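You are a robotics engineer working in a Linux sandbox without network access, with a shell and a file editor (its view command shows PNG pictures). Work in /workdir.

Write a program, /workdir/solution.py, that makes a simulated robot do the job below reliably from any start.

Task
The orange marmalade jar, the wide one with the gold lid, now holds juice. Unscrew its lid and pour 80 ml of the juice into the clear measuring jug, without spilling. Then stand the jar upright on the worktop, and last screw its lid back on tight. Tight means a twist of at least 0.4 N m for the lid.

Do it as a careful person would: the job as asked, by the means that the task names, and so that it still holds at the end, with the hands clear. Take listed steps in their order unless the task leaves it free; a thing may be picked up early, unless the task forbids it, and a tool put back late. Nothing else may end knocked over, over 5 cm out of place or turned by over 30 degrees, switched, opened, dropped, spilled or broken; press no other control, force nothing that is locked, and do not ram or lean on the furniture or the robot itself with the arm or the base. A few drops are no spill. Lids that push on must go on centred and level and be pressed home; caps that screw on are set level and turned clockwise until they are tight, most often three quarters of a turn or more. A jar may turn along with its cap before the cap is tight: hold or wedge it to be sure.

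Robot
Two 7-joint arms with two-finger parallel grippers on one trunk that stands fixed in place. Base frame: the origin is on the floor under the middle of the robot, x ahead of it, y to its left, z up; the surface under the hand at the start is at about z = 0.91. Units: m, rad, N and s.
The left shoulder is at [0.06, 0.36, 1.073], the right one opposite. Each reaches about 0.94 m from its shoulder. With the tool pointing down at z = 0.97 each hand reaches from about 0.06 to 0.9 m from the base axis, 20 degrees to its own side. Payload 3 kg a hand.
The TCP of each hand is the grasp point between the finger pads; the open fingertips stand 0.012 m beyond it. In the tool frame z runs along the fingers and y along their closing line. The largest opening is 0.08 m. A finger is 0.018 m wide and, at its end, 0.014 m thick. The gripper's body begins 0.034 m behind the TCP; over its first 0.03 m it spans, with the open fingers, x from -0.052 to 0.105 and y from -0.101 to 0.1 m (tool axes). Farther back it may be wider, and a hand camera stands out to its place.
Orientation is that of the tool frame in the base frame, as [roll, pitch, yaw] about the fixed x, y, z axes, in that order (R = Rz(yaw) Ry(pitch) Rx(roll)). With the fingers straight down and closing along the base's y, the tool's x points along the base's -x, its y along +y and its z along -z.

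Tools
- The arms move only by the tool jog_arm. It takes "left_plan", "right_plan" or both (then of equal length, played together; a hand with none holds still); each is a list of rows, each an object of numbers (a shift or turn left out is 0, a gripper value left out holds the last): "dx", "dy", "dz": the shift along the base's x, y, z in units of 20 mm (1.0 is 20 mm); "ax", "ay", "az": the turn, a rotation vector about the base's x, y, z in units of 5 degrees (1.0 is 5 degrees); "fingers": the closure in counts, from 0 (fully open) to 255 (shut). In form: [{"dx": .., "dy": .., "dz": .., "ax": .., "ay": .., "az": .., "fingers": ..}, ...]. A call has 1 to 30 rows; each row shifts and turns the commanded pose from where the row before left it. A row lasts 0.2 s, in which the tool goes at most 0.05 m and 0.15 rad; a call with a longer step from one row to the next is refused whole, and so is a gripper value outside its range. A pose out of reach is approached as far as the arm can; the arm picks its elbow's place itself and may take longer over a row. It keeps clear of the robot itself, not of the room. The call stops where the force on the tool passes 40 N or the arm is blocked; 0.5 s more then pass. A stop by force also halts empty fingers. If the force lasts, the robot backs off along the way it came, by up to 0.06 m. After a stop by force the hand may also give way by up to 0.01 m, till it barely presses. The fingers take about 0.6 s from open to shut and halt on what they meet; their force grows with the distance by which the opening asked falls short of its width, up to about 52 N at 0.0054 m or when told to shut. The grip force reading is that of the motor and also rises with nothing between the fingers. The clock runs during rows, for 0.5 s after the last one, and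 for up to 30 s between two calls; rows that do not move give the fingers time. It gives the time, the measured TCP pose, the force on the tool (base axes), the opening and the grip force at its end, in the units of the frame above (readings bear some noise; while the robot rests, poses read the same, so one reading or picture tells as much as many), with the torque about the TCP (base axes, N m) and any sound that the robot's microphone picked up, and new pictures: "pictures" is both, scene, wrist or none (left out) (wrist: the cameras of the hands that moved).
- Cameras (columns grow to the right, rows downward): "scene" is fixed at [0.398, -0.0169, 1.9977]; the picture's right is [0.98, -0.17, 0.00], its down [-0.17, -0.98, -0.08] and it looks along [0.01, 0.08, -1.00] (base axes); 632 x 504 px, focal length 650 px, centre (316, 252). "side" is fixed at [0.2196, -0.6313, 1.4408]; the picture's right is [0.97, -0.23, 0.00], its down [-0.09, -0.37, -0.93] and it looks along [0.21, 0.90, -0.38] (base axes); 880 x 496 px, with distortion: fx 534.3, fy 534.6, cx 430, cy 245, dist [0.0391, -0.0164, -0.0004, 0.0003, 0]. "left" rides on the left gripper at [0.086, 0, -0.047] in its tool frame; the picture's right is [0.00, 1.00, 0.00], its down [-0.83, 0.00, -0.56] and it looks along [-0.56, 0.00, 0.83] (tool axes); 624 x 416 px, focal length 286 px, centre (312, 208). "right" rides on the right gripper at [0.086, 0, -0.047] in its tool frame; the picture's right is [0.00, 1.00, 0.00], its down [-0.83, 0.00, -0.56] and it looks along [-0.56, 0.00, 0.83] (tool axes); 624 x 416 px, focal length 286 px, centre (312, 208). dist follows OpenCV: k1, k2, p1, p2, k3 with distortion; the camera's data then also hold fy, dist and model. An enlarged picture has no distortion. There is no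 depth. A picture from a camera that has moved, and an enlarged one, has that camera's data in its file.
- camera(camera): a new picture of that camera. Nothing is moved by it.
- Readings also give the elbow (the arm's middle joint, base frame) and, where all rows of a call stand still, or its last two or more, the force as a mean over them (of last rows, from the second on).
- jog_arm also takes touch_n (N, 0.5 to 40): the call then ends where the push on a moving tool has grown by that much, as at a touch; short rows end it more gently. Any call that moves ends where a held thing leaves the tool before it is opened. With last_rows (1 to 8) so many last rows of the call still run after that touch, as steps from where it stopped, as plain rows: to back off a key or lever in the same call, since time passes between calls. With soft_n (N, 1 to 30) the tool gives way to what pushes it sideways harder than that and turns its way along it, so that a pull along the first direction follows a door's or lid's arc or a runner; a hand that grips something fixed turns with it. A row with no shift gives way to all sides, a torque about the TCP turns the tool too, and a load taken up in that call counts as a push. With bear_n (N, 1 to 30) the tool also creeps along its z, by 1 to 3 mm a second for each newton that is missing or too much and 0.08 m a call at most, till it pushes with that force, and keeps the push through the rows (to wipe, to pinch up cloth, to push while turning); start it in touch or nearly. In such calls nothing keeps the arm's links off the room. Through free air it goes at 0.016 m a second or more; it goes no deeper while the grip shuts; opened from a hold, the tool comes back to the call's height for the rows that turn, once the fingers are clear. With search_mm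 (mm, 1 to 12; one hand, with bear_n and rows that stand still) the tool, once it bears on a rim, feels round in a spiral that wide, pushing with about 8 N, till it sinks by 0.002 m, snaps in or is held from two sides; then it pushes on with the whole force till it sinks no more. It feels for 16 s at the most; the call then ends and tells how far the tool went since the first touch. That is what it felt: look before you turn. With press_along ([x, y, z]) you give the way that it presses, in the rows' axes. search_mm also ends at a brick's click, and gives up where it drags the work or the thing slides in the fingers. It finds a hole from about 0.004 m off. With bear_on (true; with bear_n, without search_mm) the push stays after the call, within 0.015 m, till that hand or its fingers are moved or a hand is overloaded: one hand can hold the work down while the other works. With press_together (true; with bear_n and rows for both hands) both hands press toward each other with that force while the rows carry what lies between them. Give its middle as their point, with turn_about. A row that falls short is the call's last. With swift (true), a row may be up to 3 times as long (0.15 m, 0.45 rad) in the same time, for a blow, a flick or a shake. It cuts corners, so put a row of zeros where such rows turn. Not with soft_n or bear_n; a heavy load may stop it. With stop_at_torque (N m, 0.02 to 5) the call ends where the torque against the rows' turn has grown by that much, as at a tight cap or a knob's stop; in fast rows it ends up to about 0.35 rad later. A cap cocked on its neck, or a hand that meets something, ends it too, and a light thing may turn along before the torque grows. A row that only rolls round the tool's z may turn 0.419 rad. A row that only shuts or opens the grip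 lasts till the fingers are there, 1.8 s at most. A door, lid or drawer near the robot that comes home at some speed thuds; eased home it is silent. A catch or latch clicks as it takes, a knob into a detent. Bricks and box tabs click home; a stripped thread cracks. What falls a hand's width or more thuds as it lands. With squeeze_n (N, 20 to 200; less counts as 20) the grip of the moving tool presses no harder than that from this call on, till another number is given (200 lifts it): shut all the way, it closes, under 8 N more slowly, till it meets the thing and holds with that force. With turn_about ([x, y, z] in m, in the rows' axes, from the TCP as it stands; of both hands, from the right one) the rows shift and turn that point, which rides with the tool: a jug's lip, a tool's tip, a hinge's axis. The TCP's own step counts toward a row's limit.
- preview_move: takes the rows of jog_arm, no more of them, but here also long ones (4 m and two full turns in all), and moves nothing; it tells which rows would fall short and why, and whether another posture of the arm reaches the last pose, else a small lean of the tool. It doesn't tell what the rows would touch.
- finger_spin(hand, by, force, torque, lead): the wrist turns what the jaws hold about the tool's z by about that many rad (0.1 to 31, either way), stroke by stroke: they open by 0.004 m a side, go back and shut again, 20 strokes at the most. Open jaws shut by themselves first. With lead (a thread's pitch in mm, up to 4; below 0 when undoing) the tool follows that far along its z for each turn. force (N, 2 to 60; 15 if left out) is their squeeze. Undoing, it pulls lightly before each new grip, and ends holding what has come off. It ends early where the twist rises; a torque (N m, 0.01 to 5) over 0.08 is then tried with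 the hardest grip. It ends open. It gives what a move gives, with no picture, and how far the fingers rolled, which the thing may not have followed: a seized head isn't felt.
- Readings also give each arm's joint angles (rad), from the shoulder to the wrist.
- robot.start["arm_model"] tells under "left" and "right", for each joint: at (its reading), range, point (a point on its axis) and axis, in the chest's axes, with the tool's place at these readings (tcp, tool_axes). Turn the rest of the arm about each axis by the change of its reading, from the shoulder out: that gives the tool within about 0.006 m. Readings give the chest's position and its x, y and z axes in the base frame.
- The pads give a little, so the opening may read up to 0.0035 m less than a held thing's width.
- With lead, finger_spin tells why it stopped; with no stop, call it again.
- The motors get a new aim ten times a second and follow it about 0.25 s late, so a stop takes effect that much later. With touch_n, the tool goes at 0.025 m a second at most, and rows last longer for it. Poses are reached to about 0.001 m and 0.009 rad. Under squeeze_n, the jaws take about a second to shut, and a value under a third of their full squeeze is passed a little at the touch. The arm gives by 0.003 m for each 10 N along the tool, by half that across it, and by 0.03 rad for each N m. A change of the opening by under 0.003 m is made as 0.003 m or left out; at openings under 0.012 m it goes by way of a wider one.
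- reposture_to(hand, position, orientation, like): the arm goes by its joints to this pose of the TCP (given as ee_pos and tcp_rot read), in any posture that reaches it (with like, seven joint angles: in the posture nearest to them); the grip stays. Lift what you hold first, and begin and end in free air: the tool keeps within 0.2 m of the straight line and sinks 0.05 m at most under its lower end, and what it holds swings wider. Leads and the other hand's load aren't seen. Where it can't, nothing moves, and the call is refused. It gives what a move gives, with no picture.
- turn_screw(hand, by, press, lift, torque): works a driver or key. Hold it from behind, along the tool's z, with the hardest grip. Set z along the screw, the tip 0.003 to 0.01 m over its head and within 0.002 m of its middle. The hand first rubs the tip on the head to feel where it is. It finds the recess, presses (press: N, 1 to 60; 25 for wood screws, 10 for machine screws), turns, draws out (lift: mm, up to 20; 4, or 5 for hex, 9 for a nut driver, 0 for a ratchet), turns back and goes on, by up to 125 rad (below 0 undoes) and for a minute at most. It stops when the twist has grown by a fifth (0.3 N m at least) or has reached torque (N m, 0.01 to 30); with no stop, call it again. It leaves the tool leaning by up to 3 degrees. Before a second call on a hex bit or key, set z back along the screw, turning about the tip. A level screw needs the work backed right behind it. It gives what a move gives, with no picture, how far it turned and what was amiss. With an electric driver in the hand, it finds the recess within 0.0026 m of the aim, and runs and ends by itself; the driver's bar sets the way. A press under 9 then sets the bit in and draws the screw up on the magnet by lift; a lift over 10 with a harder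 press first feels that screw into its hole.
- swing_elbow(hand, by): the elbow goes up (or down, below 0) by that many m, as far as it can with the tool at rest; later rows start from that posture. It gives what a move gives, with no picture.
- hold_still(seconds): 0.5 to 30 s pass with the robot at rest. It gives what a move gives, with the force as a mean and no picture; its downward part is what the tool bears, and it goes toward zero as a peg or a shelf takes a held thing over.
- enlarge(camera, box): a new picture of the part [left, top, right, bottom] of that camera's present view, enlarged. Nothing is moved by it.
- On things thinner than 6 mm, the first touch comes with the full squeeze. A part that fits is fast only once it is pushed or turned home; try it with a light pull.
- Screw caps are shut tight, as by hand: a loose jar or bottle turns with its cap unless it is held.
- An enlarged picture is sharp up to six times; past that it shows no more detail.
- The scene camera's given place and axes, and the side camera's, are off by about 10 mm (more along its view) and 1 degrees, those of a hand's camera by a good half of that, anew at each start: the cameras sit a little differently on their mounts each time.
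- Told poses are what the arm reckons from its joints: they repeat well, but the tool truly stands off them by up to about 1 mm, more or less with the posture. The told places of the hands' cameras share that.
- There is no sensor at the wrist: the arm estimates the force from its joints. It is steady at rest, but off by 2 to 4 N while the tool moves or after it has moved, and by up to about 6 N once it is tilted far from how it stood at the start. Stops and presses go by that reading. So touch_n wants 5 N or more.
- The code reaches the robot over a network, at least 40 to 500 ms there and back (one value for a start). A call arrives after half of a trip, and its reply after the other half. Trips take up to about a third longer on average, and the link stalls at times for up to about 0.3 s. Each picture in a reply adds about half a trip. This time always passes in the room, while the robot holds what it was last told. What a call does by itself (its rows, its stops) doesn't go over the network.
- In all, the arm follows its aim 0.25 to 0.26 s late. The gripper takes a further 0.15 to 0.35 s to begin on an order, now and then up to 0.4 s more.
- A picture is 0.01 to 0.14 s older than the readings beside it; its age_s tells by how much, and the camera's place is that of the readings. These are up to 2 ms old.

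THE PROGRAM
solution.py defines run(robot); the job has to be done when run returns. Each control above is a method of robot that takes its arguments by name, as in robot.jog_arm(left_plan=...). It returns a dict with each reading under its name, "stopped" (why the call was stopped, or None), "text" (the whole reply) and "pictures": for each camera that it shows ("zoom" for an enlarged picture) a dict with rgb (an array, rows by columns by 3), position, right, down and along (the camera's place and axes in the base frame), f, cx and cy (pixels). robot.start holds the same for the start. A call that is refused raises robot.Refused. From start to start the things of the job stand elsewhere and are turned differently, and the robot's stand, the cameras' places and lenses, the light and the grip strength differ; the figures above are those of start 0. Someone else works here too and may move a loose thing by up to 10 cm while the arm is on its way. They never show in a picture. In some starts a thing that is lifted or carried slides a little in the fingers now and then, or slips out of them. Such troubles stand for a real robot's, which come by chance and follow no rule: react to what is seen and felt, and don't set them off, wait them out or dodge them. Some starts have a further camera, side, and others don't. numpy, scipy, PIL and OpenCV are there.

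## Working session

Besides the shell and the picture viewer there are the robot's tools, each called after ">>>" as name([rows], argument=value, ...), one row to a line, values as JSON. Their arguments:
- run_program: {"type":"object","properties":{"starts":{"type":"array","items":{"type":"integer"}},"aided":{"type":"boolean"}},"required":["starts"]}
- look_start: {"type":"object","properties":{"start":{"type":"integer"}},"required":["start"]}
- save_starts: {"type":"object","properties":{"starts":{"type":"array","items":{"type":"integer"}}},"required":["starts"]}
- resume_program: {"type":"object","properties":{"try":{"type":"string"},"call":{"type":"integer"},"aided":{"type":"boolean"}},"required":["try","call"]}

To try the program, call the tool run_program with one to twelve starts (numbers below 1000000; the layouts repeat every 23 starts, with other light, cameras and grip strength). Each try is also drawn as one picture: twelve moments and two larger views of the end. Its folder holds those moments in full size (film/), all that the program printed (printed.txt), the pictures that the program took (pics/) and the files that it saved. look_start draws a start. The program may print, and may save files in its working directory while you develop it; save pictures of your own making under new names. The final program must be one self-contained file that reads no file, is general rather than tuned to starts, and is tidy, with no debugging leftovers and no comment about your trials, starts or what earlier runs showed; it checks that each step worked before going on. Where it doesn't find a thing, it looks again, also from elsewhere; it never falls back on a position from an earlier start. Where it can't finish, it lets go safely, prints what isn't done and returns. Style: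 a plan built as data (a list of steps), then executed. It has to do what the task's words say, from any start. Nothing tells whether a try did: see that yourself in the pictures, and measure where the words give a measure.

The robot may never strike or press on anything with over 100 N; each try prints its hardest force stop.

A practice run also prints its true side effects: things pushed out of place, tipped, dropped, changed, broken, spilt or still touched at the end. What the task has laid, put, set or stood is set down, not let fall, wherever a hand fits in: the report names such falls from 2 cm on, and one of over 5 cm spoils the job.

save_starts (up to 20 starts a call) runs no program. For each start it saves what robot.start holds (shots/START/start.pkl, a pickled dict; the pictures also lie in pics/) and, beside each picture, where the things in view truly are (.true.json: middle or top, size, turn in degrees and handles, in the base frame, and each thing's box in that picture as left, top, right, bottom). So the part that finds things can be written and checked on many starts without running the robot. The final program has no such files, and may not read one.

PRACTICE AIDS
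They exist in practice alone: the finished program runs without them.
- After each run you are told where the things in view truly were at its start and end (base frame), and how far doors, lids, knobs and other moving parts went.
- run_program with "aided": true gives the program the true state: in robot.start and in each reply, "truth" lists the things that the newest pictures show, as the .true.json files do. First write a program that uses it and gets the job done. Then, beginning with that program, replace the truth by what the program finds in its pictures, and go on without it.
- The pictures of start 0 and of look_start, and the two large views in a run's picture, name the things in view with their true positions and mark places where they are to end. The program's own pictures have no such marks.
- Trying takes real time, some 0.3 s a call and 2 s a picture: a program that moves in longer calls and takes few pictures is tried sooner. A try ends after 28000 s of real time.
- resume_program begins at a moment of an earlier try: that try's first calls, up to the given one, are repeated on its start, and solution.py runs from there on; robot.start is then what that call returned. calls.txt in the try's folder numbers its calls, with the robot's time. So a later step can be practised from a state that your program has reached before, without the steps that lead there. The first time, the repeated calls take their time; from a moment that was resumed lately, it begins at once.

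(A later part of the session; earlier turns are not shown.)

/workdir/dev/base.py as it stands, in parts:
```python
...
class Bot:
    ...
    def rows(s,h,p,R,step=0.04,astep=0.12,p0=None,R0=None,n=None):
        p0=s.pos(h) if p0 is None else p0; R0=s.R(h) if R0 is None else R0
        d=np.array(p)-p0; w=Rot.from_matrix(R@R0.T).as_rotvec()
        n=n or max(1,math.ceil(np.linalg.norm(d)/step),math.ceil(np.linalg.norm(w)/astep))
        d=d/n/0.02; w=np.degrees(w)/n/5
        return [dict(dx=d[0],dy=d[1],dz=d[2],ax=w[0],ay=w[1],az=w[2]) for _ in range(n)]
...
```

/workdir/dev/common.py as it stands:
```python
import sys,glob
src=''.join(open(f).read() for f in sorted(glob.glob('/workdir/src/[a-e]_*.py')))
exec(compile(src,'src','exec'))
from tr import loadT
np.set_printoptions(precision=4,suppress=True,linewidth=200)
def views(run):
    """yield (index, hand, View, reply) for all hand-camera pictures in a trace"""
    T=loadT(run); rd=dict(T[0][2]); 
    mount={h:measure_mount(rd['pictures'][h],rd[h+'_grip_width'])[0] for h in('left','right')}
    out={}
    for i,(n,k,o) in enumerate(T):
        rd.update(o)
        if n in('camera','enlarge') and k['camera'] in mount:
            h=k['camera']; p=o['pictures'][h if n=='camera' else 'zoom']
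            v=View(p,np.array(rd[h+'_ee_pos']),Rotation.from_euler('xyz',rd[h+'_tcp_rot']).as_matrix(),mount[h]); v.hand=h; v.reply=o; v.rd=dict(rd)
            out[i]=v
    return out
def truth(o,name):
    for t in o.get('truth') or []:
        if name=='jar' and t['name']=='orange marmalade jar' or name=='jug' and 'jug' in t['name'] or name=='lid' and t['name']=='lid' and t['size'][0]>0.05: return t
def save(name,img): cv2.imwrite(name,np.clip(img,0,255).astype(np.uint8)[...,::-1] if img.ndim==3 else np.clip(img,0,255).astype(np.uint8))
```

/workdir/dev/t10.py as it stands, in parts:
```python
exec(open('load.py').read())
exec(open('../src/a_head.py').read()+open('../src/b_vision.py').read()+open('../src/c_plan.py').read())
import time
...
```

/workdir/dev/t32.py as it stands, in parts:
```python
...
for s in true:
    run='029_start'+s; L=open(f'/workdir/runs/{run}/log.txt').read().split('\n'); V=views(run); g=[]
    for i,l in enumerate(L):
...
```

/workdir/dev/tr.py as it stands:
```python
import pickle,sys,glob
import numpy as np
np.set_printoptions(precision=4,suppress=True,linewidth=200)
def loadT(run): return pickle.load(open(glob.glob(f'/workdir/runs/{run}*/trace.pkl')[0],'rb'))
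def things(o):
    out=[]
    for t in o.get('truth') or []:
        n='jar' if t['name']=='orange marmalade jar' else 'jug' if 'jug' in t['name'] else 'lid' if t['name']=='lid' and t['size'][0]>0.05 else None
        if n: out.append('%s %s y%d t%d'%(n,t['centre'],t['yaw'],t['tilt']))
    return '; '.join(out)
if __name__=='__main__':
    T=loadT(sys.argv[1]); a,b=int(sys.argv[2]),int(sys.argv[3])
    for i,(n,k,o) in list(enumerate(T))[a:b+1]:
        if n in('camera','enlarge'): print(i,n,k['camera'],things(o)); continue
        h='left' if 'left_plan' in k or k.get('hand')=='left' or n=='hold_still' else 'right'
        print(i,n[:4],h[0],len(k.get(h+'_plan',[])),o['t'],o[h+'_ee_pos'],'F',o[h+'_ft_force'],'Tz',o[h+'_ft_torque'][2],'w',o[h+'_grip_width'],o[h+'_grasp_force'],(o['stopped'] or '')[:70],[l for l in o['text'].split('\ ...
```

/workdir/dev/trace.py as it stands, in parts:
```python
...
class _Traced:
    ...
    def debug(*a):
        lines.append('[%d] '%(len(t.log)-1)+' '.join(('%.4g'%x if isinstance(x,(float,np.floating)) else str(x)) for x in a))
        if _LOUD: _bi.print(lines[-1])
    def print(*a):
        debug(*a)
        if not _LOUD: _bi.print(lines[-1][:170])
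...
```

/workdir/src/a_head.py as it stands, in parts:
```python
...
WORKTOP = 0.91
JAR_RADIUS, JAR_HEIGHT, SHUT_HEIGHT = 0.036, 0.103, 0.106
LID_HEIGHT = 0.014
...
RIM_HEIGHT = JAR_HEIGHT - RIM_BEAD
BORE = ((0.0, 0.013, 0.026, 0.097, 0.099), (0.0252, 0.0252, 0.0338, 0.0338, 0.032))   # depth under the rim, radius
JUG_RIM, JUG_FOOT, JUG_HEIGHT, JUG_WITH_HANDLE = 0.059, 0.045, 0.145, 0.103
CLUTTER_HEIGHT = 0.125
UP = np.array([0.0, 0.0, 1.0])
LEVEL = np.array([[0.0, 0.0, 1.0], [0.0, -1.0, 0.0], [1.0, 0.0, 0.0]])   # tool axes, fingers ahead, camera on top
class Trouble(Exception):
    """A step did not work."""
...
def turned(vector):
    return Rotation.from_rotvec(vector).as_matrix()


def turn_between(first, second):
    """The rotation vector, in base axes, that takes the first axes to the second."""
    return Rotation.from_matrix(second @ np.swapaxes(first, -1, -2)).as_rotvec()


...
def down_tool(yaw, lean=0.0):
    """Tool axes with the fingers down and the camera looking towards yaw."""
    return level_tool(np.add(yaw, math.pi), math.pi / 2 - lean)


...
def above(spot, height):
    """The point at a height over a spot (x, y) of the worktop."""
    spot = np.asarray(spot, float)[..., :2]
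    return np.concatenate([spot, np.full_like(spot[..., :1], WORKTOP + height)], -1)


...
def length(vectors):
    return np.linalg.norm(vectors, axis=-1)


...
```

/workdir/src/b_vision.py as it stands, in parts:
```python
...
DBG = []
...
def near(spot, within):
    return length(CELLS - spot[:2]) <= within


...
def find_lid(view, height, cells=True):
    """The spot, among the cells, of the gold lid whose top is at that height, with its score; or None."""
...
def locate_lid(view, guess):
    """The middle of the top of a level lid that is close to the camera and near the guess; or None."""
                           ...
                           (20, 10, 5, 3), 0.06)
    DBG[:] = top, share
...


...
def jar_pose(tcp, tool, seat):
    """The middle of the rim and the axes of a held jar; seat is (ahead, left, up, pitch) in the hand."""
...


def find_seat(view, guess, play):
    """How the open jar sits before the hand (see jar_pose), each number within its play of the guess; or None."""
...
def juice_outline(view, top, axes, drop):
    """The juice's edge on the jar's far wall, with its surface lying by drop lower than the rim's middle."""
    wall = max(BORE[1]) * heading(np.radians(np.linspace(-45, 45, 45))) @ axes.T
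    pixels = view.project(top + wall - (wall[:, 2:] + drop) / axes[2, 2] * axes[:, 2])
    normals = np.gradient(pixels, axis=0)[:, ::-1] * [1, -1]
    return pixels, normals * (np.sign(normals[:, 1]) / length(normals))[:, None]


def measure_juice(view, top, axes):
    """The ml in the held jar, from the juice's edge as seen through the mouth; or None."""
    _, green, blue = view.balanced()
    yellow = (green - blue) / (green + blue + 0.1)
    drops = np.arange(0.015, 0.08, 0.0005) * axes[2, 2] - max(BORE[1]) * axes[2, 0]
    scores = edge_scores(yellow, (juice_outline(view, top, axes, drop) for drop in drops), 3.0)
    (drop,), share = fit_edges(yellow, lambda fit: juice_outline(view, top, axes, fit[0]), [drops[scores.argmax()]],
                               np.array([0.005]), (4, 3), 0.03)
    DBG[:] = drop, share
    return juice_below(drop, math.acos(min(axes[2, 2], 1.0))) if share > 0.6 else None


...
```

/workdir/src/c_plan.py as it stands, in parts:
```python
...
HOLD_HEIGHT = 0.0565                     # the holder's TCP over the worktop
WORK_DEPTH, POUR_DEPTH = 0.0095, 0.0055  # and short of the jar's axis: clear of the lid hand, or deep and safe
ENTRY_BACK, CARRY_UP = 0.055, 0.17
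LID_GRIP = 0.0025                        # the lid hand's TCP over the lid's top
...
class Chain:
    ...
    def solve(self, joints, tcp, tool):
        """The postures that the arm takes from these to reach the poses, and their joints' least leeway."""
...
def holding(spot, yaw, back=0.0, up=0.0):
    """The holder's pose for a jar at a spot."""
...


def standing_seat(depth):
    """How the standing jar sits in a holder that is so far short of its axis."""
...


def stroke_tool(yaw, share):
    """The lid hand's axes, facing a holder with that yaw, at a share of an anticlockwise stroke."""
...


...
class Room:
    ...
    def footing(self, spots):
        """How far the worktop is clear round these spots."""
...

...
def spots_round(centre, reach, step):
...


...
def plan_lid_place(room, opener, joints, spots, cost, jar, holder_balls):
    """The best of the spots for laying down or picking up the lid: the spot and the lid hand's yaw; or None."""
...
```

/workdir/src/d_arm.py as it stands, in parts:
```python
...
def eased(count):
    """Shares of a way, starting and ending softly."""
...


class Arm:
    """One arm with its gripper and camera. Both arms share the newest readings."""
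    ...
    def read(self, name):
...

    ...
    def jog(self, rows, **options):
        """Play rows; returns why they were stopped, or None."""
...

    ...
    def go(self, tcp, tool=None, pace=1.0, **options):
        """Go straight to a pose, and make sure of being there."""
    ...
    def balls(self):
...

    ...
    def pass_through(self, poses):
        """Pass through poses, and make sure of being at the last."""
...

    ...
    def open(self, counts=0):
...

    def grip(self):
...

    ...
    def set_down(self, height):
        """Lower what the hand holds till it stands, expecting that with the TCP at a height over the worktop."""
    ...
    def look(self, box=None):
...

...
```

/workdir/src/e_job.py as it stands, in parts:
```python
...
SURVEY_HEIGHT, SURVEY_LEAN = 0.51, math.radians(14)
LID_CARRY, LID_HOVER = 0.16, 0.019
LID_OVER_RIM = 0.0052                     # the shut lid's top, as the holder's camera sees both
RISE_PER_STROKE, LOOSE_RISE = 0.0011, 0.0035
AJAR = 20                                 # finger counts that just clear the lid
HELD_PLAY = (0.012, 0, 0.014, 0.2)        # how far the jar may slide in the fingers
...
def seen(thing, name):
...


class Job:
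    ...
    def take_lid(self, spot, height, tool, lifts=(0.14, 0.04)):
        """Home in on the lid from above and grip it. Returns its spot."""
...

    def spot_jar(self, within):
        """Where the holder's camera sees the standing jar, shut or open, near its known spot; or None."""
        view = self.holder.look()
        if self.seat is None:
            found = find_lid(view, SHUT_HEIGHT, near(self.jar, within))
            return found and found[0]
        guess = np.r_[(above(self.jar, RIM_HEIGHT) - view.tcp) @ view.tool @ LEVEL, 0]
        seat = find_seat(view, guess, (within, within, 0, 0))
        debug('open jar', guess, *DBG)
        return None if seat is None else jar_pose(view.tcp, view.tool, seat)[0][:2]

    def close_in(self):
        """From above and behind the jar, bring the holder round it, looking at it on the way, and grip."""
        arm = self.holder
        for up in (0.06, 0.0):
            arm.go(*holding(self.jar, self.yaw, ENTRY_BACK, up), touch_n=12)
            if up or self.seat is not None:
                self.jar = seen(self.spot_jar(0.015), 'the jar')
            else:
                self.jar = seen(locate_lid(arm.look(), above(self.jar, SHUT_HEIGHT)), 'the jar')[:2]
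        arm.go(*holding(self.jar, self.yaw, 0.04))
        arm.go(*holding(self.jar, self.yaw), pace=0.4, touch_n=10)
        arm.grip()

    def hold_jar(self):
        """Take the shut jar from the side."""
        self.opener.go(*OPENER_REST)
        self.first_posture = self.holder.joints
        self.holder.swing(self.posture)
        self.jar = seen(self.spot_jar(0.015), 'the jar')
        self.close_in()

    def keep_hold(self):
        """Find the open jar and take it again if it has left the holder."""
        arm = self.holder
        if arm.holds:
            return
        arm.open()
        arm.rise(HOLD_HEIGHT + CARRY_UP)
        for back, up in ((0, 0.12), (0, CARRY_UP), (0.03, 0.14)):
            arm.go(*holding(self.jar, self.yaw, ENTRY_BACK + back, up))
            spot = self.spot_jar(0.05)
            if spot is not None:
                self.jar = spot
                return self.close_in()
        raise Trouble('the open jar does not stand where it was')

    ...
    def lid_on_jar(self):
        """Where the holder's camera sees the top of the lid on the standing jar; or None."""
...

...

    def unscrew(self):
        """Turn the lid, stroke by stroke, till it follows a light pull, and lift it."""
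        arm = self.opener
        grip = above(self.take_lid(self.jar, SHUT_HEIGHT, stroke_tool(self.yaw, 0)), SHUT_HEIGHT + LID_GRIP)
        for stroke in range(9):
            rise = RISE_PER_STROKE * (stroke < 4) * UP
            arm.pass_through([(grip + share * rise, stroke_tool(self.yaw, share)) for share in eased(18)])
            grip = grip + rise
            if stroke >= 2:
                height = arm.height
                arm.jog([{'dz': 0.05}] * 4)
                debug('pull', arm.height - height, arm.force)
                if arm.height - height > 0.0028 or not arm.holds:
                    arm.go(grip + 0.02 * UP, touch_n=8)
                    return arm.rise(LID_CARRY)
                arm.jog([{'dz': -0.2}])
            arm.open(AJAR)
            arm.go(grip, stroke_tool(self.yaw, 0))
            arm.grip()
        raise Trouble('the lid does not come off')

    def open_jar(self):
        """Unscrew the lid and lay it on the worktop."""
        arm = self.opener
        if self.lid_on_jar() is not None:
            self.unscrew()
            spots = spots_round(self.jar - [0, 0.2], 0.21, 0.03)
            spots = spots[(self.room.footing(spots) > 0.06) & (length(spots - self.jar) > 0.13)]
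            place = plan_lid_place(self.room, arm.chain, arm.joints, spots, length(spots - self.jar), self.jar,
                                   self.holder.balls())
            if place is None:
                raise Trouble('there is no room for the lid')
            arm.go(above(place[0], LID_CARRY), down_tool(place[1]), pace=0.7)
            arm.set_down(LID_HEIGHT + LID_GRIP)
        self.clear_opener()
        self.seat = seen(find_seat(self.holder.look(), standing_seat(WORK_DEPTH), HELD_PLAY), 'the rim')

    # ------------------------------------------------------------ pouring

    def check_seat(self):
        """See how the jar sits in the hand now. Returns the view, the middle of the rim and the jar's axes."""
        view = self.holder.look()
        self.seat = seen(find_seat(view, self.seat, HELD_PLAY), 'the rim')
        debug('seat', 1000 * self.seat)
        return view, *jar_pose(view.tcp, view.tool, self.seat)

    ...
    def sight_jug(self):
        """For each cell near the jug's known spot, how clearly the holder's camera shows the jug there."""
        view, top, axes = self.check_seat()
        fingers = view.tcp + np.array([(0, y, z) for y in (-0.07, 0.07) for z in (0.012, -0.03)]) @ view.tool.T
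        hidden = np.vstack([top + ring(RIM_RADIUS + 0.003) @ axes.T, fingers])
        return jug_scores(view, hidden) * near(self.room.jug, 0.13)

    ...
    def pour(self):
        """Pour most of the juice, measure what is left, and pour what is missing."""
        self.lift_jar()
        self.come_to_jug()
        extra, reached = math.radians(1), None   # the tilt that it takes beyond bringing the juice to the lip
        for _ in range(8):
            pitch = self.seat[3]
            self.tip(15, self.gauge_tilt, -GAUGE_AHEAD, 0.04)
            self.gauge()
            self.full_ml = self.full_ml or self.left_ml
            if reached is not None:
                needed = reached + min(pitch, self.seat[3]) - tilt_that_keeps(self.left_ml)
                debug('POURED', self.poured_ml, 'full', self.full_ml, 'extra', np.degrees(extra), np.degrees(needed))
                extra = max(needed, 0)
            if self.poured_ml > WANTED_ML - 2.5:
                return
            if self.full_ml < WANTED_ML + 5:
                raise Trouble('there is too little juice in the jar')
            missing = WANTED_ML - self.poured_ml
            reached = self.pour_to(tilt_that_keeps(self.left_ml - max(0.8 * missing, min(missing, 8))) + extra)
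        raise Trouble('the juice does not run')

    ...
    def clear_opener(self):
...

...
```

```bash
cd /workdir; cp solution.py /tmp/sol_keep.py; cat > solution.py <<'E'
import numpy as np
def run(robot):
    def j(rows,**k):
        o=robot.jog_arm(right_plan=rows,**k)
        print(rows[0],len(rows),o['right_ee_pos'],o['right_ft_force'],o['right_ft_torque'],o['left_ft_torque'],o['right_grip_width'],(o['stopped'] or '')[:60]); return o
    def tr():
        o=robot.camera(camera='left')
        print([(t['name'][-3:],t['centre'],t['yaw'],t['tilt']) for t in o['truth'] if 'marmalade' in t['name'] or t['name']=='lid' and t['size'][0]>.05])
    tr()
    j([{'dz':0.05}]*4); tr(); j([{'dz':-0.2}])
    for i in range(6):
        j([{'az':0.75}]*4); 
        if i%2: tr()
    j([{'dz':0.05}]*4); tr()
    j([{'dz':0.05}]*4); tr()
E
```

```text
(no output)
```

>>> resume_program(try="029_start24", call=52, aided=true)

```text
start 24: the program ran to its end; ended at 125 s after 17 calls; force stops 0; side effects: jam jar is still touched; jam jar/cap is still touched; picture: runs/030_start24/film.png
truly, at the start (base frame, m): orange marmalade jar middle [0.511, 0.06, 0.961], turned -52.0 degrees; measuring jug middle [0.346, 0.383, 0.982], turned -62.0 degrees; main worktop top [0.69, 0.236, 0.91], turned 90.0 degrees; lid middle [0.565, -0.089, 1.004], turned 110.0 degrees; lid middle [0.511, 0.06, 1.009], turned -52.0 degrees; spice jar middle [0.565, -0.089, 0.96], turned 110.0 degrees; blender rotor middle [0.643, 0.004, 0.942], turned to 0.0 degrees (shut 0.0, open 360.0); salt shaker middle [0.65, -0.159, 0.954], turned 90.0 degrees; blender plug middle [0.58, 0.297, 0.978], turned 0.0 degrees
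truly, at the end (base frame, m): orange marmalade jar middle [0.512, 0.061, 0.962], turned -52.0 degrees; measuring jug middle [0.346, 0.383, 0.982], turned -62.0 degrees; main worktop top [0.69, 0.236, 0.91], turned 90.0 degrees; lid middle [0.512, 0.062, 1.02], turned -48.0 degrees; blender rotor middle [0.643, 0.004, 0.942], turned to 0.0 degrees (shut 0.0, open 360.0); spice jar middle [0.565, -0.089, 0.96], turned 110.0 degrees; lid middle [0.565, -0.089, 1.004], turned 110.0 degrees; blender plug middle [0.58, 0.297, 0.978], turned 0.0 degrees; salt shaker middle [0.65, -0.159, 0.954], turned 90.0 degrees; hand blender middle [0.809, 0.071, 0.94], turned -68.0 degrees; potato masher middle [0.888, -0.166, 0.939], turned 102.0 degrees; blender cord middle [0.802, 0.345, 0.915]; blender button middle [0.93, 0.119, 0.968], slid to -0.0 (shut 0.0, open 0.003)
truly, parts that move: blender rotor turns from 0 (shut) to 360 (open) degrees: 0 at the start, 0 to 0 on the way, 0 at the end; front right burner knob turns from 0 (shut) to 245 (open) degrees: 230 at the start, 230 to 230 on the way, 230 at the end; blender button slides from 0 (shut) to 3 (open) mm: -0 at the start, -0 to -0 on the way, -0 at the end
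[('jar', [0.512, 0.061, 0.961], -52.0, 0), ('lid', [0.512, 0.061, 1.012], -141.0, 0)]
{'dz': 0.05} 4 [0.5107, 0.0624, 1.0226] [-0.4, -0.3, 0.1] [0.18, 0.08, -0.2] [0.32, -0.23, 0.16] 0.0595 
[('jar', [0.512, 0.06, 0.961], -52.0, 0), ('lid', [0.512, 0.062, 1.017], -141.0, 0)]
{'dz': -0.2} 1 [0.5105, 0.0623, 1.0186] [-1.1, -0.7, 0.8] [0.06, 0.05, 0.04] [0.32, -0.33, 0.14] 0.0595 
{'az': 0.75} 4 [0.5102, 0.0619, 1.0185] [-0.8, -1.2, -0.3] [0.12, 0.1, 0.1] [0.35, -0.33, 0.17] 0.0595 
{'az': 0.75} 4 [0.5102, 0.0616, 1.0187] [-1.1, -2.5, 1.0] [0.14, 0.13, -0.21] [0.22, -0.32, 0.14] 0.0595 
[('jar', [0.512, 0.061, 0.962], -52.0, 0), ('lid', [0.512, 0.061, 1.013], -111.0, 0)]
{'az': 0.75} 4 [0.5105, 0.0619, 1.0188] [-1.9, -4.9, 0.8] [-0.03, 0.19, -0.15] [0.07, -0.24, 0.15] 0.0595 
{'az': 0.75} 4 [0.5112, 0.0622, 1.0193] [-0.3, -4.1, -0.6] [0.04, -0.07, -0.14] [0.16, -0.35, 0.09] 0.0593 
[('jar', [0.512, 0.061, 0.962], -52.0, 0), ('lid', [0.512, 0.062, 1.013], -79.0, 1)]
{'az': 0.75} 4 [0.5111, 0.062, 1.019] [0.2, -4.2, 1.5] [0.13, -0.01, -0.21] [0.15, -0.28, 0.13] 0.0593 
{'az': 0.75} 4 [0.5112, 0.0619, 1.0189] [0.4, -5.0, 0.8] [0.2, 0.2, -0.09] [0.1, -0.28, 0.2] 0.0593 
[('jar', [0.512, 0.061, 0.962], -52.0, 0), ('lid', [0.512, 0.062, 1.013], -48.0, 1)]
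{'dz': 0.05} 4 [0.5112, 0.062, 1.0222] [-0.5, -2.5, -0.8] [0.11, 0.0, -0.13] [0.18, -0.22, 0.24] 0.0593 
[('jar', [0.512, 0.061, 0.962], -52.0, 0), ('lid', [0.511, 0.062, 1.016], -48.0, 0)]
{'dz': 0.05} 4 [0.5112, 0.0621, 1.0258] [-0.6, -3.1, 0.0] [0.1, 0.08, -0.11] [0.14, -0.21, 0.25] 0.0593 
[('jar', [0.512, 0.061, 0.962], -52.0, 0), ('lid', [0.512, 0.062, 1.02], -48.0, 1)]
```

```bash
cd /workdir/dev; cat > t33.py <<'E'
from common import *
T=loadT('029_start24'); rd=dict(T[0][2])
for n,k,o in T[:40]: rd.update(o)
class R: start=T[0][2]
h,o=Arm(R,rd,'left',.07),Arm(R,rd,'right',.06); o.other=h
tcp,tool=above([0.4239,-0.1688],0.16),down_tool(math.radians(150))
print(o.joints,h.joints,o.tcp)
sh=np.linspace(0,1,9)[:,None]
way=o.tcp+sh*(tcp-o.tcp),turned(sh*turn_between(o.tool,tool))@o.tool
P,lee=o.chain.solve(np.tile(o.joints,(9,1)),*way)
a=np.hstack(o.chain.balls(P)); b=np.hstack(h.balls())
g=length(a[:,:,None,:3]-b[:,None,:,:3])-a[:,:,None,3]-b[:,None,:,3]
for i in range(9): print(P[i],lee[i].round(2),g[i].min().round(4),np.unravel_index(g[i].argmin(),g[i].shape))
# bias of lid height as the holder sees it
out=[]
for r in sorted(glob.glob('/workdir/runs/02[89]_start*')):
    run=r.split('/')[-1]; L=open(r+'/log.txt').read().split('\n'); k=[int(l[1:l.index(']')]) for l in L if '== unscrew' in l]
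    if not k: continue
    V=views(run+'/'); v=V.get(k[0]+1); t=truth(v.reply,'lid')
    top=locate_lid(v,above(t['centre'],SHUT_HEIGHT+LOOSE_RISE/2)); out.append(1000*(top-above(t['centre'],SHUT_HEIGHT)))
print(np.round(out,1).T)
E
sed -i "s#runs/{run}\*/trace.pkl#runs/{run.rstrip(\"/\")}/trace.pkl#" tr.py; grep -n loadT tr.py | head -1; python3 t33.py
```

```text
4:def loadT(run): return pickle.load(open(glob.glob(f'/workdir/runs/{run.rstrip("/")}/trace.pkl')[0],'rb'))
[ 0.784  0.206 -0.038  1.803  0.009  1.134 -3.344] [ 0.422  0.244  0.485  2.508 -2.086  1.459 -0.421] [0.511  0.0591 1.07  ]
[ 0.7836  0.2057 -0.0382  1.8032  0.0099  1.135  -3.3437] 0.3 0.0126 (np.int64(23), np.int64(28))
[ 0.7846  0.1234 -0.0618  1.9144  0.0098  1.1059 -3.1833] 0.46 -0.0059 (np.int64(23), np.int64(28))
[ 0.782   0.0435 -0.0829  2.0172  0.0054  1.0826 -3.022 ] 0.63 -0.0124 (np.int64(23), np.int64(28))
[ 0.7743 -0.0348 -0.1007  2.1126 -0.0028  1.0648 -2.8603] 0.79 0.0035 (np.int64(23), np.int64(28))
[ 0.7576 -0.1122 -0.1122  2.2017 -0.0134  1.0524 -2.6992] 0.84 0.0272 (np.int64(23), np.int64(28))
[ 0.7352 -0.189  -0.1215  2.2848 -0.0255  1.0452 -2.5398] 0.75 0.0512 (np.int64(17), np.int64(28))
[ 0.7034 -0.2655 -0.1255  2.3625 -0.0374  1.0432 -2.3839] 0.67 0.0652 (np.int64(23), np.int64(21))
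[ 0.6636 -0.3415 -0.1262  2.4349 -0.0484  1.0463 -2.2326] 0.6 0.0801 (np.int64(23), np.int64(21))
[ 0.6181 -0.4173 -0.1262  2.5021 -0.0587  1.0544 -2.0865] 0.53 0.101 (np.int64(23), np.int64(21))
[[ 1.5  0.2  2.4  1.5  1.9  1.4  0.2  2.5  2.3  0.8  1.1  2.   2.8  2.1]
 [-0.1 -1.4 -0.3  0.   0.7  0.9 -1.8 -0.6  1.  -1.1 -0.  -0.1  0.2 -0.2]
 [ 0.6  1.6  0.9  0.6  1.4  0.3  1.4  0.5  0.6  1.1  0.7  0.8  1.1  1.5]]
```

```bash
cd /workdir; python3 - <<'E'
import re
def sub(f,a,b,n=1):
    s=open(f).read(); assert s.count(a)>=1,(f,a); assert n==0 or s.count(a)==n,(f,a,s.count(a)); open(f,'w').write(s.replace(a,b))
sub('src/a_head.py',"(0.0252, 0.0252, 0.0338, 0.0338, 0.032))   # depth under the rim, radius\n","(0.0252, 0.0252, 0.0348, 0.0348, 0.033))   # depth under the rim, radius\nJUICE_RADIUS = 0.033                     # the juice's edge shows a little inside the wall\n")
sub('src/b_vision.py',"wall = max(BORE[1]) * heading","wall = JUICE_RADIUS * heading")
sub('src/b_vision.py',"- max(BORE[1]) * axes[2, 0]","- JUICE_RADIUS * axes[2, 0]")
f='src/e_job.py'
sub(f,"LID_CARRY, LID_HOVER = 0.16, 0.019","LID_CARRY, LID_HOVER = 0.19, 0.019")
s=open(f).read()
a=s.index("    def spot_jar"); b=s.index("    def hold_jar")
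s=s[:a]+'''    def spot_jar(self, within):
        """Where the holder's camera sees the standing jar, shut or open, near its known spot; or None."""
        view = self.holder.look()
        if self.holder.height < HOLD_HEIGHT + 0.03:
            top = locate_lid(view, above(self.jar, SHUT_HEIGHT))
            if top is not None:
                return top[:2]
        elif found := find_lid(view, SHUT_HEIGHT, near(self.jar, within)):
            return found[0]
        guess = np.r_[(above(self.jar, RIM_HEIGHT) - view.tcp) @ view.tool @ LEVEL, 0]
        seat = find_seat(view, guess, (within, within, 0, 0))
        debug('open jar', guess, *DBG)
        return None if seat is None else jar_pose(view.tcp, view.tool, seat)[0][:2]

    def close_in(self):
        """From above and behind the jar, bring the holder round it, looking at it on the way, and grip."""
        arm = self.holder
        for up in (0.06, 0.0):
            arm.go(*holding(self.jar, self.yaw, ENTRY_BACK, up), touch_n=12)
            self.jar = seen(self.spot_jar(0.015), 'the jar')
        arm.go(*holding(self.jar, self.yaw, 0.04))
        arm.go(*holding(self.jar, self.yaw), pace=0.4, touch_n=10)
        arm.grip()

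'''+s[b:]
a=s.index("    def unscrew"); b=s.index("    # ------------------------------------------------------------ pouring")
s=s[:a]+'''    def unscrew(self, top):
        """Turn the lid, seen with its top there, stroke by stroke till it follows a light pull, and lift it."""
        arm = self.opener
        risen = np.clip(top[2] - WORKTOP - SHUT_HEIGHT - 0.0015, 0, LOOSE_RISE)
        shut = above(self.take_lid(self.jar, SHUT_HEIGHT + risen, stroke_tool(self.yaw, 0)), SHUT_HEIGHT + LID_GRIP)
        for _ in range(8):
            stopped = arm.jog([{'dz': 0.05}] * 12, touch_n=7)
            debug('pull', arm.height, arm.force, stopped)
            if not stopped or not arm.holds:
                return arm.rise(LID_CARRY)
            arm.open(AJAR)
            arm.go(shut + risen * UP, stroke_tool(self.yaw, 0))
            arm.grip()
            rise = RISE_PER_STROKE * (risen < LOOSE_RISE)
            arm.pass_through([(shut + (risen + share * rise) * UP, stroke_tool(self.yaw, share)) for share in eased(18)])
            risen += rise
        raise Trouble('the lid does not come off')

    def open_jar(self):
        """Unscrew the lid and lay it on the worktop."""
        arm = self.opener
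        self.keep_hold()
        if (top := self.lid_on_jar()) is not None:
            self.unscrew(top)
            spots = spots_round(self.jar - [0, 0.2], 0.21, 0.03)
            spots = spots[(self.room.footing(spots) > 0.06) & (length(spots - self.jar) > 0.13)]
            place = plan_lid_place(self.room, arm.chain, arm.joints, spots, length(spots - self.jar), self.jar,
                                   self.holder.balls())
            if place is None:
                raise Trouble('there is no room for the lid')
            arm.go(above(place[0], LID_CARRY), down_tool(place[1]), pace=0.7)
            arm.set_down(LID_HEIGHT + LID_GRIP)
        self.clear_opener()
        self.seat = find_seat(self.holder.look(), standing_seat(WORK_DEPTH), HELD_PLAY)
        if self.seat is None:
            self.holder.open()
            raise Trouble('the jar does not sit right in the hand')

'''+s[b:]
open(f,'w').write(s)
sub(f,'''        """Find the open jar and take it again if it has left the holder."""''','''        """Find the jar and take it again if it has left the holder."""''')
sub(f,"'the open jar does not stand where it was'","'the jar does not stand where it was'")
sub(f,"            self.unscrew()\n        else:","            self.unscrew(seen(self.lid_on_jar(), 'the lid'))\n        else:")
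sub(f,'''        view, top, axes = self.check_seat()
        fingers''','''        before = self.seat
        view, top, axes = self.check_seat()
        if length(self.seat[:3] - before[:3]) < 0.0005:   # it has not slid, and the gauge's view told its pitch better
            self.seat = before
        fingers''')
sub(f,"max(0.8 * missing, min(missing, 8))","max(0.8 * missing, 3)")
E
sed -n '/def pour(self)/,/juice does not run/p' src/e_job.py; dev/build_audit.sh; cat dev/build_audit.sh
```

```text
    def pour(self):
        """Pour most of the juice, measure what is left, and pour what is missing."""
        self.lift_jar()
        self.come_to_jug()
        extra, reached = math.radians(1), None   # the tilt that it takes beyond bringing the juice to the lip
        for _ in range(8):
            pitch = self.seat[3]
            self.tip(15, self.gauge_tilt, -GAUGE_AHEAD, 0.04)
            self.gauge()
            self.full_ml = self.full_ml or self.left_ml
            if reached is not None:
                needed = reached + min(pitch, self.seat[3]) - tilt_that_keeps(self.left_ml)
                debug('POURED', self.poured_ml, 'full', self.full_ml, 'extra', np.degrees(extra), np.degrees(needed))
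                extra = max(needed, 0)
            if self.poured_ml > WANTED_ML - 2.5:
                return
            if self.full_ml < WANTED_ML + 5:
                raise Trouble('there is too little juice in the jar')
            missing = WANTED_ML - self.poured_ml
            reached = self.pour_to(tilt_that_keeps(self.left_ml - max(0.8 * missing, 3)) + extra)
        raise Trouble('the juice does not run')
#!/bin/bash
cd /workdir; sed 's/Job.clear_hands, Job.clear_opener/_final, Job.clear_opener/' src/f_run.py > /tmp/f.py
cat src/[a-e]_*.py dev/audit.py /tmp/f.py dev/trace.py > solution.py; echo "_LOUD=False" >> solution.py; python3 -m py_compile solution.py
```

>>> run_program(starts=[24,27,5,6,20,16,31,32], aided=true)

```text
start 24: the program ran to its end; ended at 386 s after 181 calls; force stops 0; side effects: none; picture: runs/031_start24/film.png
truly, at the start (base frame, m): orange marmalade jar middle [0.511, 0.06, 0.961], turned -52.0 degrees; measuring jug middle [0.346, 0.383, 0.982], turned -62.0 degrees; main worktop top [0.69, 0.236, 0.91], turned 90.0 degrees; lid middle [0.565, -0.089, 1.004], turned 110.0 degrees; lid middle [0.511, 0.06, 1.009], turned -52.0 degrees; spice jar middle [0.565, -0.089, 0.96], turned 110.0 degrees; blender rotor middle [0.643, 0.004, 0.942], turned to 0.0 degrees (shut 0.0, open 360.0); salt shaker middle [0.65, -0.159, 0.954], turned 90.0 degrees; blender plug middle [0.58, 0.297, 0.978], turned 0.0 degrees
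truly, at the end (base frame, m): orange marmalade jar middle [0.513, 0.063, 0.961], turned -54.0 degrees; measuring jug middle [0.346, 0.383, 0.982], turned -62.0 degrees; main worktop top [0.69, 0.236, 0.91], turned 90.0 degrees; lid middle [0.513, 0.063, 1.01], turned 48.0 degrees; blender plug middle [0.58, 0.297, 0.978], turned 0.0 degrees
truly, parts that move: blender rotor turns from 0 (shut) to 360 (open) degrees: 0 at the start, 0 to 0 on the way, 0 at the end; front right burner knob turns from 0 (shut) to 245 (open) degrees: 230 at the start, 230 to 230 on the way, 230 at the end; back right burner knob turns from 0 (shut) to 245 (open) degrees: 0 at the start, 0 to 0 on the way, 0 at the end; blender button slides from 0 (shut) to 3 (open) mm: -0 at the start, -0 to -0 on the way, -0 at the end; dial turns from 0 (shut) to 355 (open) degrees: 0 at the start, 0 to 0 on the way, 0 at the end
[181] Done: 81 ml poured, and the jar is shut.

start 27: the program ran to its end; ended at 406 s after 198 calls; force stops 0; side effects: none; picture: runs/031_start27/film.png
truly, at the start (base frame, m): orange marmalade jar middle [0.564, -0.121, 0.961], turned 23.0 degrees; measuring jug middle [0.43, 0.148, 0.982], turned -40.0 degrees; main worktop top [0.69, 0.236, 0.91], turned 90.0 degrees; blender plug middle [0.58, 0.297, 0.978], turned 0.0 degrees; lid middle [0.564, -0.121, 1.009], turned 23.0 degrees; lid middle [0.677, -0.23, 1.004], turned 110.0 degrees
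truly, at the end (base frame, m): orange marmalade jar middle [0.511, -0.124, 0.961], turned 20.0 degrees; measuring jug middle [0.43, 0.148, 0.982], turned -40.0 degrees; main worktop top [0.69, 0.236, 0.91], turned 90.0 degrees; lid middle [0.511, -0.124, 1.01], turned 116.0 degrees; blender plug middle [0.58, 0.297, 0.978], turned 0.0 degrees
truly, parts that move: blender rotor turns from 0 (shut) to 360 (open) degrees: 0 at the start, 0 to 0 on the way, 0 at the end; front right burner knob turns from 0 (shut) to 245 (open) degrees: 230 at the start, 230 to 230 on the way, 230 at the end; blender button slides from 0 (shut) to 3 (open) mm: -0 at the start, -0 to -0 on the way, -0 at the end; back right burner knob turns from 0 (shut) to 245 (open) degrees: 0 at the start, 0 to 0 on the way, 0 at the end
[198] Done: 79 ml poured, and the jar is shut.

start 5: the program ran to its end; ended at 372 s after 191 calls; force stops 0; side effects: none; picture: runs/031_start5/film.png
truly, at the start (base frame, m): orange marmalade jar middle [0.477, -0.148, 0.961], turned -93.0 degrees; measuring jug middle [0.437, 0.065, 0.982], turned -39.0 degrees; main worktop top [0.69, 0.186, 0.91], turned 90.0 degrees; lid middle [0.565, -0.203, 1.004], turned 110.0 degrees; lid middle [0.477, -0.148, 1.009], turned -93.0 degrees; spice jar middle [0.565, -0.203, 0.96], turned 110.0 degrees; salt shaker middle [0.65, -0.273, 0.954], turned 90.0 degrees; blender plug middle [0.58, 0.247, 0.978], turned 0.0 degrees; blender rotor middle [0.643, -0.046, 0.942], turned to 0.0 degrees (shut 0.0, open 360.0); potato masher middle [0.888, -0.216, 0.939], turned 102.0 degrees
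truly, at the end (base frame, m): orange marmalade jar middle [0.39, -0.148, 0.961], turned -93.0 degrees; measuring jug middle [0.437, 0.065, 0.982], turned -39.0 degrees; main worktop top [0.69, 0.186, 0.91], turned 90.0 degrees; lid middle [0.39, -0.148, 1.009], turned -4.0 degrees; blender plug middle [0.58, 0.247, 0.978], turned 0.0 degrees; lid middle [0.565, -0.203, 1.004], turned 110.0 degrees
truly, parts that move: blender rotor turns from 0 (shut) to 360 (open) degrees: 0 at the start, 0 to 0 on the way, 0 at the end; front right burner knob turns from 0 (shut) to 245 (open) degrees: 230 at the start, 230 to 230 on the way, 230 at the end; back right burner knob turns from 0 (shut) to 245 (open) degrees: 0 at the start, 0 to 0 on the way, 0 at the end
[191] Done: 78 ml poured, and the jar is shut.

start 6: the program ran to its end; ended at 849 s after 370 calls; force stops 0; side effects: none; picture: runs/031_start6/film.png
truly, at the start (base frame, m): orange marmalade jar middle [0.419, 0.163, 0.961], turned 139.0 degrees; measuring jug middle [0.343, 0.385, 0.982], turned -78.0 degrees; main worktop top [0.69, 0.236, 0.91], turned 90.0 degrees; lid middle [0.419, 0.163, 1.009], turned 139.0 degrees; lid middle [0.565, -0.105, 1.004], turned 110.0 degrees; blender plug middle [0.58, 0.297, 0.978], turned 0.0 degrees
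truly, at the end (base frame, m): orange marmalade jar middle [0.362, 0.029, 0.961], turned 137.0 degrees; measuring jug middle [0.343, 0.385, 0.982], turned -77.0 degrees; main worktop top [0.69, 0.236, 0.91], turned 90.0 degrees; lid middle [0.362, 0.029, 1.01], turned -115.0 degrees; blender plug middle [0.58, 0.297, 0.978], turned 0.0 degrees
truly, parts that move: blender rotor turns from 0 (shut) to 360 (open) degrees: 0 at the start, 0 to 0 on the way, 0 at the end; front right burner knob turns from 0 (shut) to 245 (open) degrees: 230 at the start, 230 to 230 on the way, 230 at the end; dial turns from 0 (shut) to 355 (open) degrees: 0 at the start, 0 to 0 on the way, 0 at the end; back right burner knob turns from 0 (shut) to 245 (open) degrees: 0 at the start, 0 to 0 on the way, 0 at the end
[17] Could not make room round the jar: the right hand did not get to [0.419 0.163 1.039] (stopped in row 3 (right hand): the held thing left the tool; the commanded pose
[177] Could not pour 80 ml into the jug: the juice does not run.
[253] Could not pour 80 ml into the jug: the juice does not run.
[283] Could not stand the jar upright: the jar is not to be seen where it was.
[370] Done: 84 ml poured, and the jar is shut.

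start 20: the program ran to its end; ended at 472 s after 223 calls; force stops 0; side effects: none; picture: runs/031_start20/film.png
truly, at the start (base frame, m): orange marmalade jar middle [0.28, 0.031, 0.961], turned -65.0 degrees; measuring jug middle [0.403, 0.379, 0.982], turned 15.0 degrees; main worktop top [0.69, 0.186, 0.91], turned 90.0 degrees; lid middle [0.28, 0.031, 1.009], turned -65.0 degrees; lid middle [0.565, -0.243, 1.004], turned 110.0 degrees
truly, at the end (base frame, m): orange marmalade jar middle [0.304, 0.031, 0.961], turned -72.0 degrees; measuring jug middle [0.403, 0.379, 0.982], turned 15.0 degrees; main worktop top [0.69, 0.186, 0.91], turned 90.0 degrees; lid middle [0.304, 0.031, 1.009], turned 22.0 degrees; blender plug middle [0.58, 0.247, 0.978], turned 0.0 degrees; blender rotor middle [0.643, -0.046, 0.942], turned to 0.0 degrees (shut 0.0, open 360.0)
truly, parts that move: blender rotor turns from 0 (shut) to 360 (open) degrees: 0 at the start, 0 to 0 on the way, 0 at the end; front right burner knob turns from 0 (shut) to 245 (open) degrees: 230 at the start, 230 to 230 on the way, 230 at the end; back right burner knob turns from 0 (shut) to 245 (open) degrees: 0 at the start, 0 to 0 on the way, 0 at the end; dial turns from 0 (shut) to 355 (open) degrees: 0 at the start, 0 to 0 on the way, 0 at the end
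[17] Could not make room round the jar: the right hand did not get to [0.28  0.031 1.038] (stopped in row 3 (right hand): the held thing left the tool; the commanded pose
[223] Done: 79 ml poured, and the jar is shut.

start 16: the program ran to its end; ended at 378 s after 186 calls; force stops 0; side effects: none; picture: runs/031_start16/film.png
truly, at the start (base frame, m): orange marmalade jar middle [0.384, -0.036, 0.961], turned 2.0 degrees; measuring jug middle [0.49, 0.178, 0.982], turned -180.0 degrees; main worktop top [0.74, 0.186, 0.91], turned 90.0 degrees; blender plug middle [0.63, 0.247, 0.978], turned 0.0 degrees; lid middle [0.615, -0.218, 1.004], turned 110.0 degrees; lid middle [0.384, -0.036, 1.009], turned 2.0 degrees; spice jar middle [0.615, -0.218, 0.96], turned 110.0 degrees
truly, at the end (base frame, m): orange marmalade jar middle [0.386, -0.037, 0.961], turned 8.0 degrees; measuring jug middle [0.49, 0.178, 0.982], turned -180.0 degrees; main worktop top [0.74, 0.186, 0.91], turned 90.0 degrees; lid middle [0.386, -0.037, 1.009], turned 96.0 degrees; blender plug middle [0.63, 0.247, 0.978], turned 0.0 degrees
truly, parts that move: front right burner knob turns from 0 (shut) to 245 (open) degrees: 230 at the start, 230 to 230 on the way, 230 at the end; blender rotor turns from 0 (shut) to 360 (open) degrees: 0 at the start, 0 to 0 on the way, 0 at the end
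[186] Done: 81 ml poured, and the jar is shut.

start 31: the program ran to its end; ended at 250 s after 144 calls; force stops 0; side effects: jam jar tipped; spilled 102 ml or g; something was spilt; picture: runs/031_start31/film.png
truly, at the start (base frame, m): orange marmalade jar middle [0.55, -0.035, 0.961], turned 154.0 degrees; measuring jug middle [0.315, 0.3, 0.982], turned -39.0 degrees; main worktop top [0.69, 0.136, 0.91], turned 90.0 degrees; lid middle [0.565, -0.284, 1.004], turned 110.0 degrees; lid middle [0.55, -0.035, 1.009], turned 154.0 degrees; spice jar middle [0.565, -0.284, 0.96], turned 110.0 degrees; blender rotor middle [0.643, -0.096, 0.942], turned to 0.0 degrees (shut 0.0, open 360.0); salt shaker middle [0.65, -0.354, 0.954], turned 90.0 degrees; blender plug middle [0.58, 0.197, 0.978], turned 0.0 degrees
truly, at the end (base frame, m): orange marmalade jar middle [0.506, -0.089, 0.946], turned -162.0 degrees; measuring jug middle [0.315, 0.3, 0.982], turned -39.0 degrees; main worktop top [0.69, 0.136, 0.91], turned 90.0 degrees; lid middle [0.424, -0.203, 0.917], turned 46.0 degrees; blender plug middle [0.58, 0.197, 0.978], turned 0.0 degrees; blender rotor middle [0.643, -0.096, 0.942], turned to 0.0 degrees (shut 0.0, open 360.0); lid middle [0.565, -0.284, 1.004], turned 110.0 degrees; spice jar middle [0.565, -0.284, 0.96], turned 110.0 degrees; front right burner knob middle [0.567, -0.565, 0.926], turned to 230.0 degrees (shut 0.0, open 245.0)
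truly, parts that move: blender rotor turns from 0 (shut) to 360 (open) degrees: 0 at the start, 0 to 0 on the way, 0 at the end; blender button slides from 0 (shut) to 3 (open) mm: -0 at the start, -0 to -0 on the way, -0 at the end; front right burner knob turns from 0 (shut) to 245 (open) degrees: 230 at the start, 230 to 230 on the way, 230 at the end
[17] Could not make room round the jar: the right hand did not get to [ 0.55  -0.034  1.039] (stopped in row 3 (right hand): the held thing left the tool; the commanded p
[100] Could not pour 80 ml into the jug: the left hand did not get to [ 0.478 -0.002  1.136] (stopped in row 10 (left hand): the held thing left the tool; the commanded p
[108] Could not pour 80 ml into the jug: the jar does not stand where it was.
[116] Could not pour 80 ml into the jug: the jar does not stand where it was.
[124] Could not pour 80 ml into the jug: the jar does not stand where it was.
[132] Could not pour 80 ml into the jug: the jar does not stand where it was.
[140] Could not pour 80 ml into the jug: the jar does not stand where it was.
[140] Giving up: the jar does not stand where it was. Not done: pour 80 ml into the jug; stand the jar upright; screw the lid on tight; take the hands away

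start 32: the program ran to its end; ended at 512 s after 215 calls; force stops 0; side effects: none; picture: runs/031_start32/film.png
truly, at the start (base frame, m): orange marmalade jar middle [0.349, -0.02, 0.961], turned 155.0 degrees; measuring jug middle [0.388, 0.538, 0.982], turned 64.0 degrees; main worktop top [0.69, 0.186, 0.91], turned 90.0 degrees; lid middle [0.349, -0.02, 1.009], turned 155.0 degrees; blender plug middle [0.58, 0.247, 0.978], turned 0.0 degrees; lid middle [0.565, -0.119, 1.004], turned 110.0 degrees
truly, at the end (base frame, m): orange marmalade jar middle [0.328, -0.088, 0.961], turned 163.0 degrees; measuring jug middle [0.388, 0.538, 0.982], turned 64.0 degrees; main worktop top [0.69, 0.186, 0.91], turned 90.0 degrees; blender plug middle [0.58, 0.247, 0.978], turned 0.0 degrees; dial middle [0.57, 0.63, 0.958], turned to 0.0 degrees (shut 0.0, open 355.0)
truly, parts that move: blender rotor turns from 0 (shut) to 360 (open) degrees: 0 at the start, 0 to 0 on the way, 0 at the end; front right burner knob turns from 0 (shut) to 245 (open) degrees: 230 at the start, 230 to 230 on the way, 230 at the end; back right burner knob turns from 0 (shut) to 245 (open) degrees: 0 at the start, 0 to 0 on the way, 0 at the end; dial turns from 0 (shut) to 355 (open) degrees: 0 at the start, 0 to 0 on the way, 0 at the end
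[215] Done: 79 ml poured, and the jar is shut.
```

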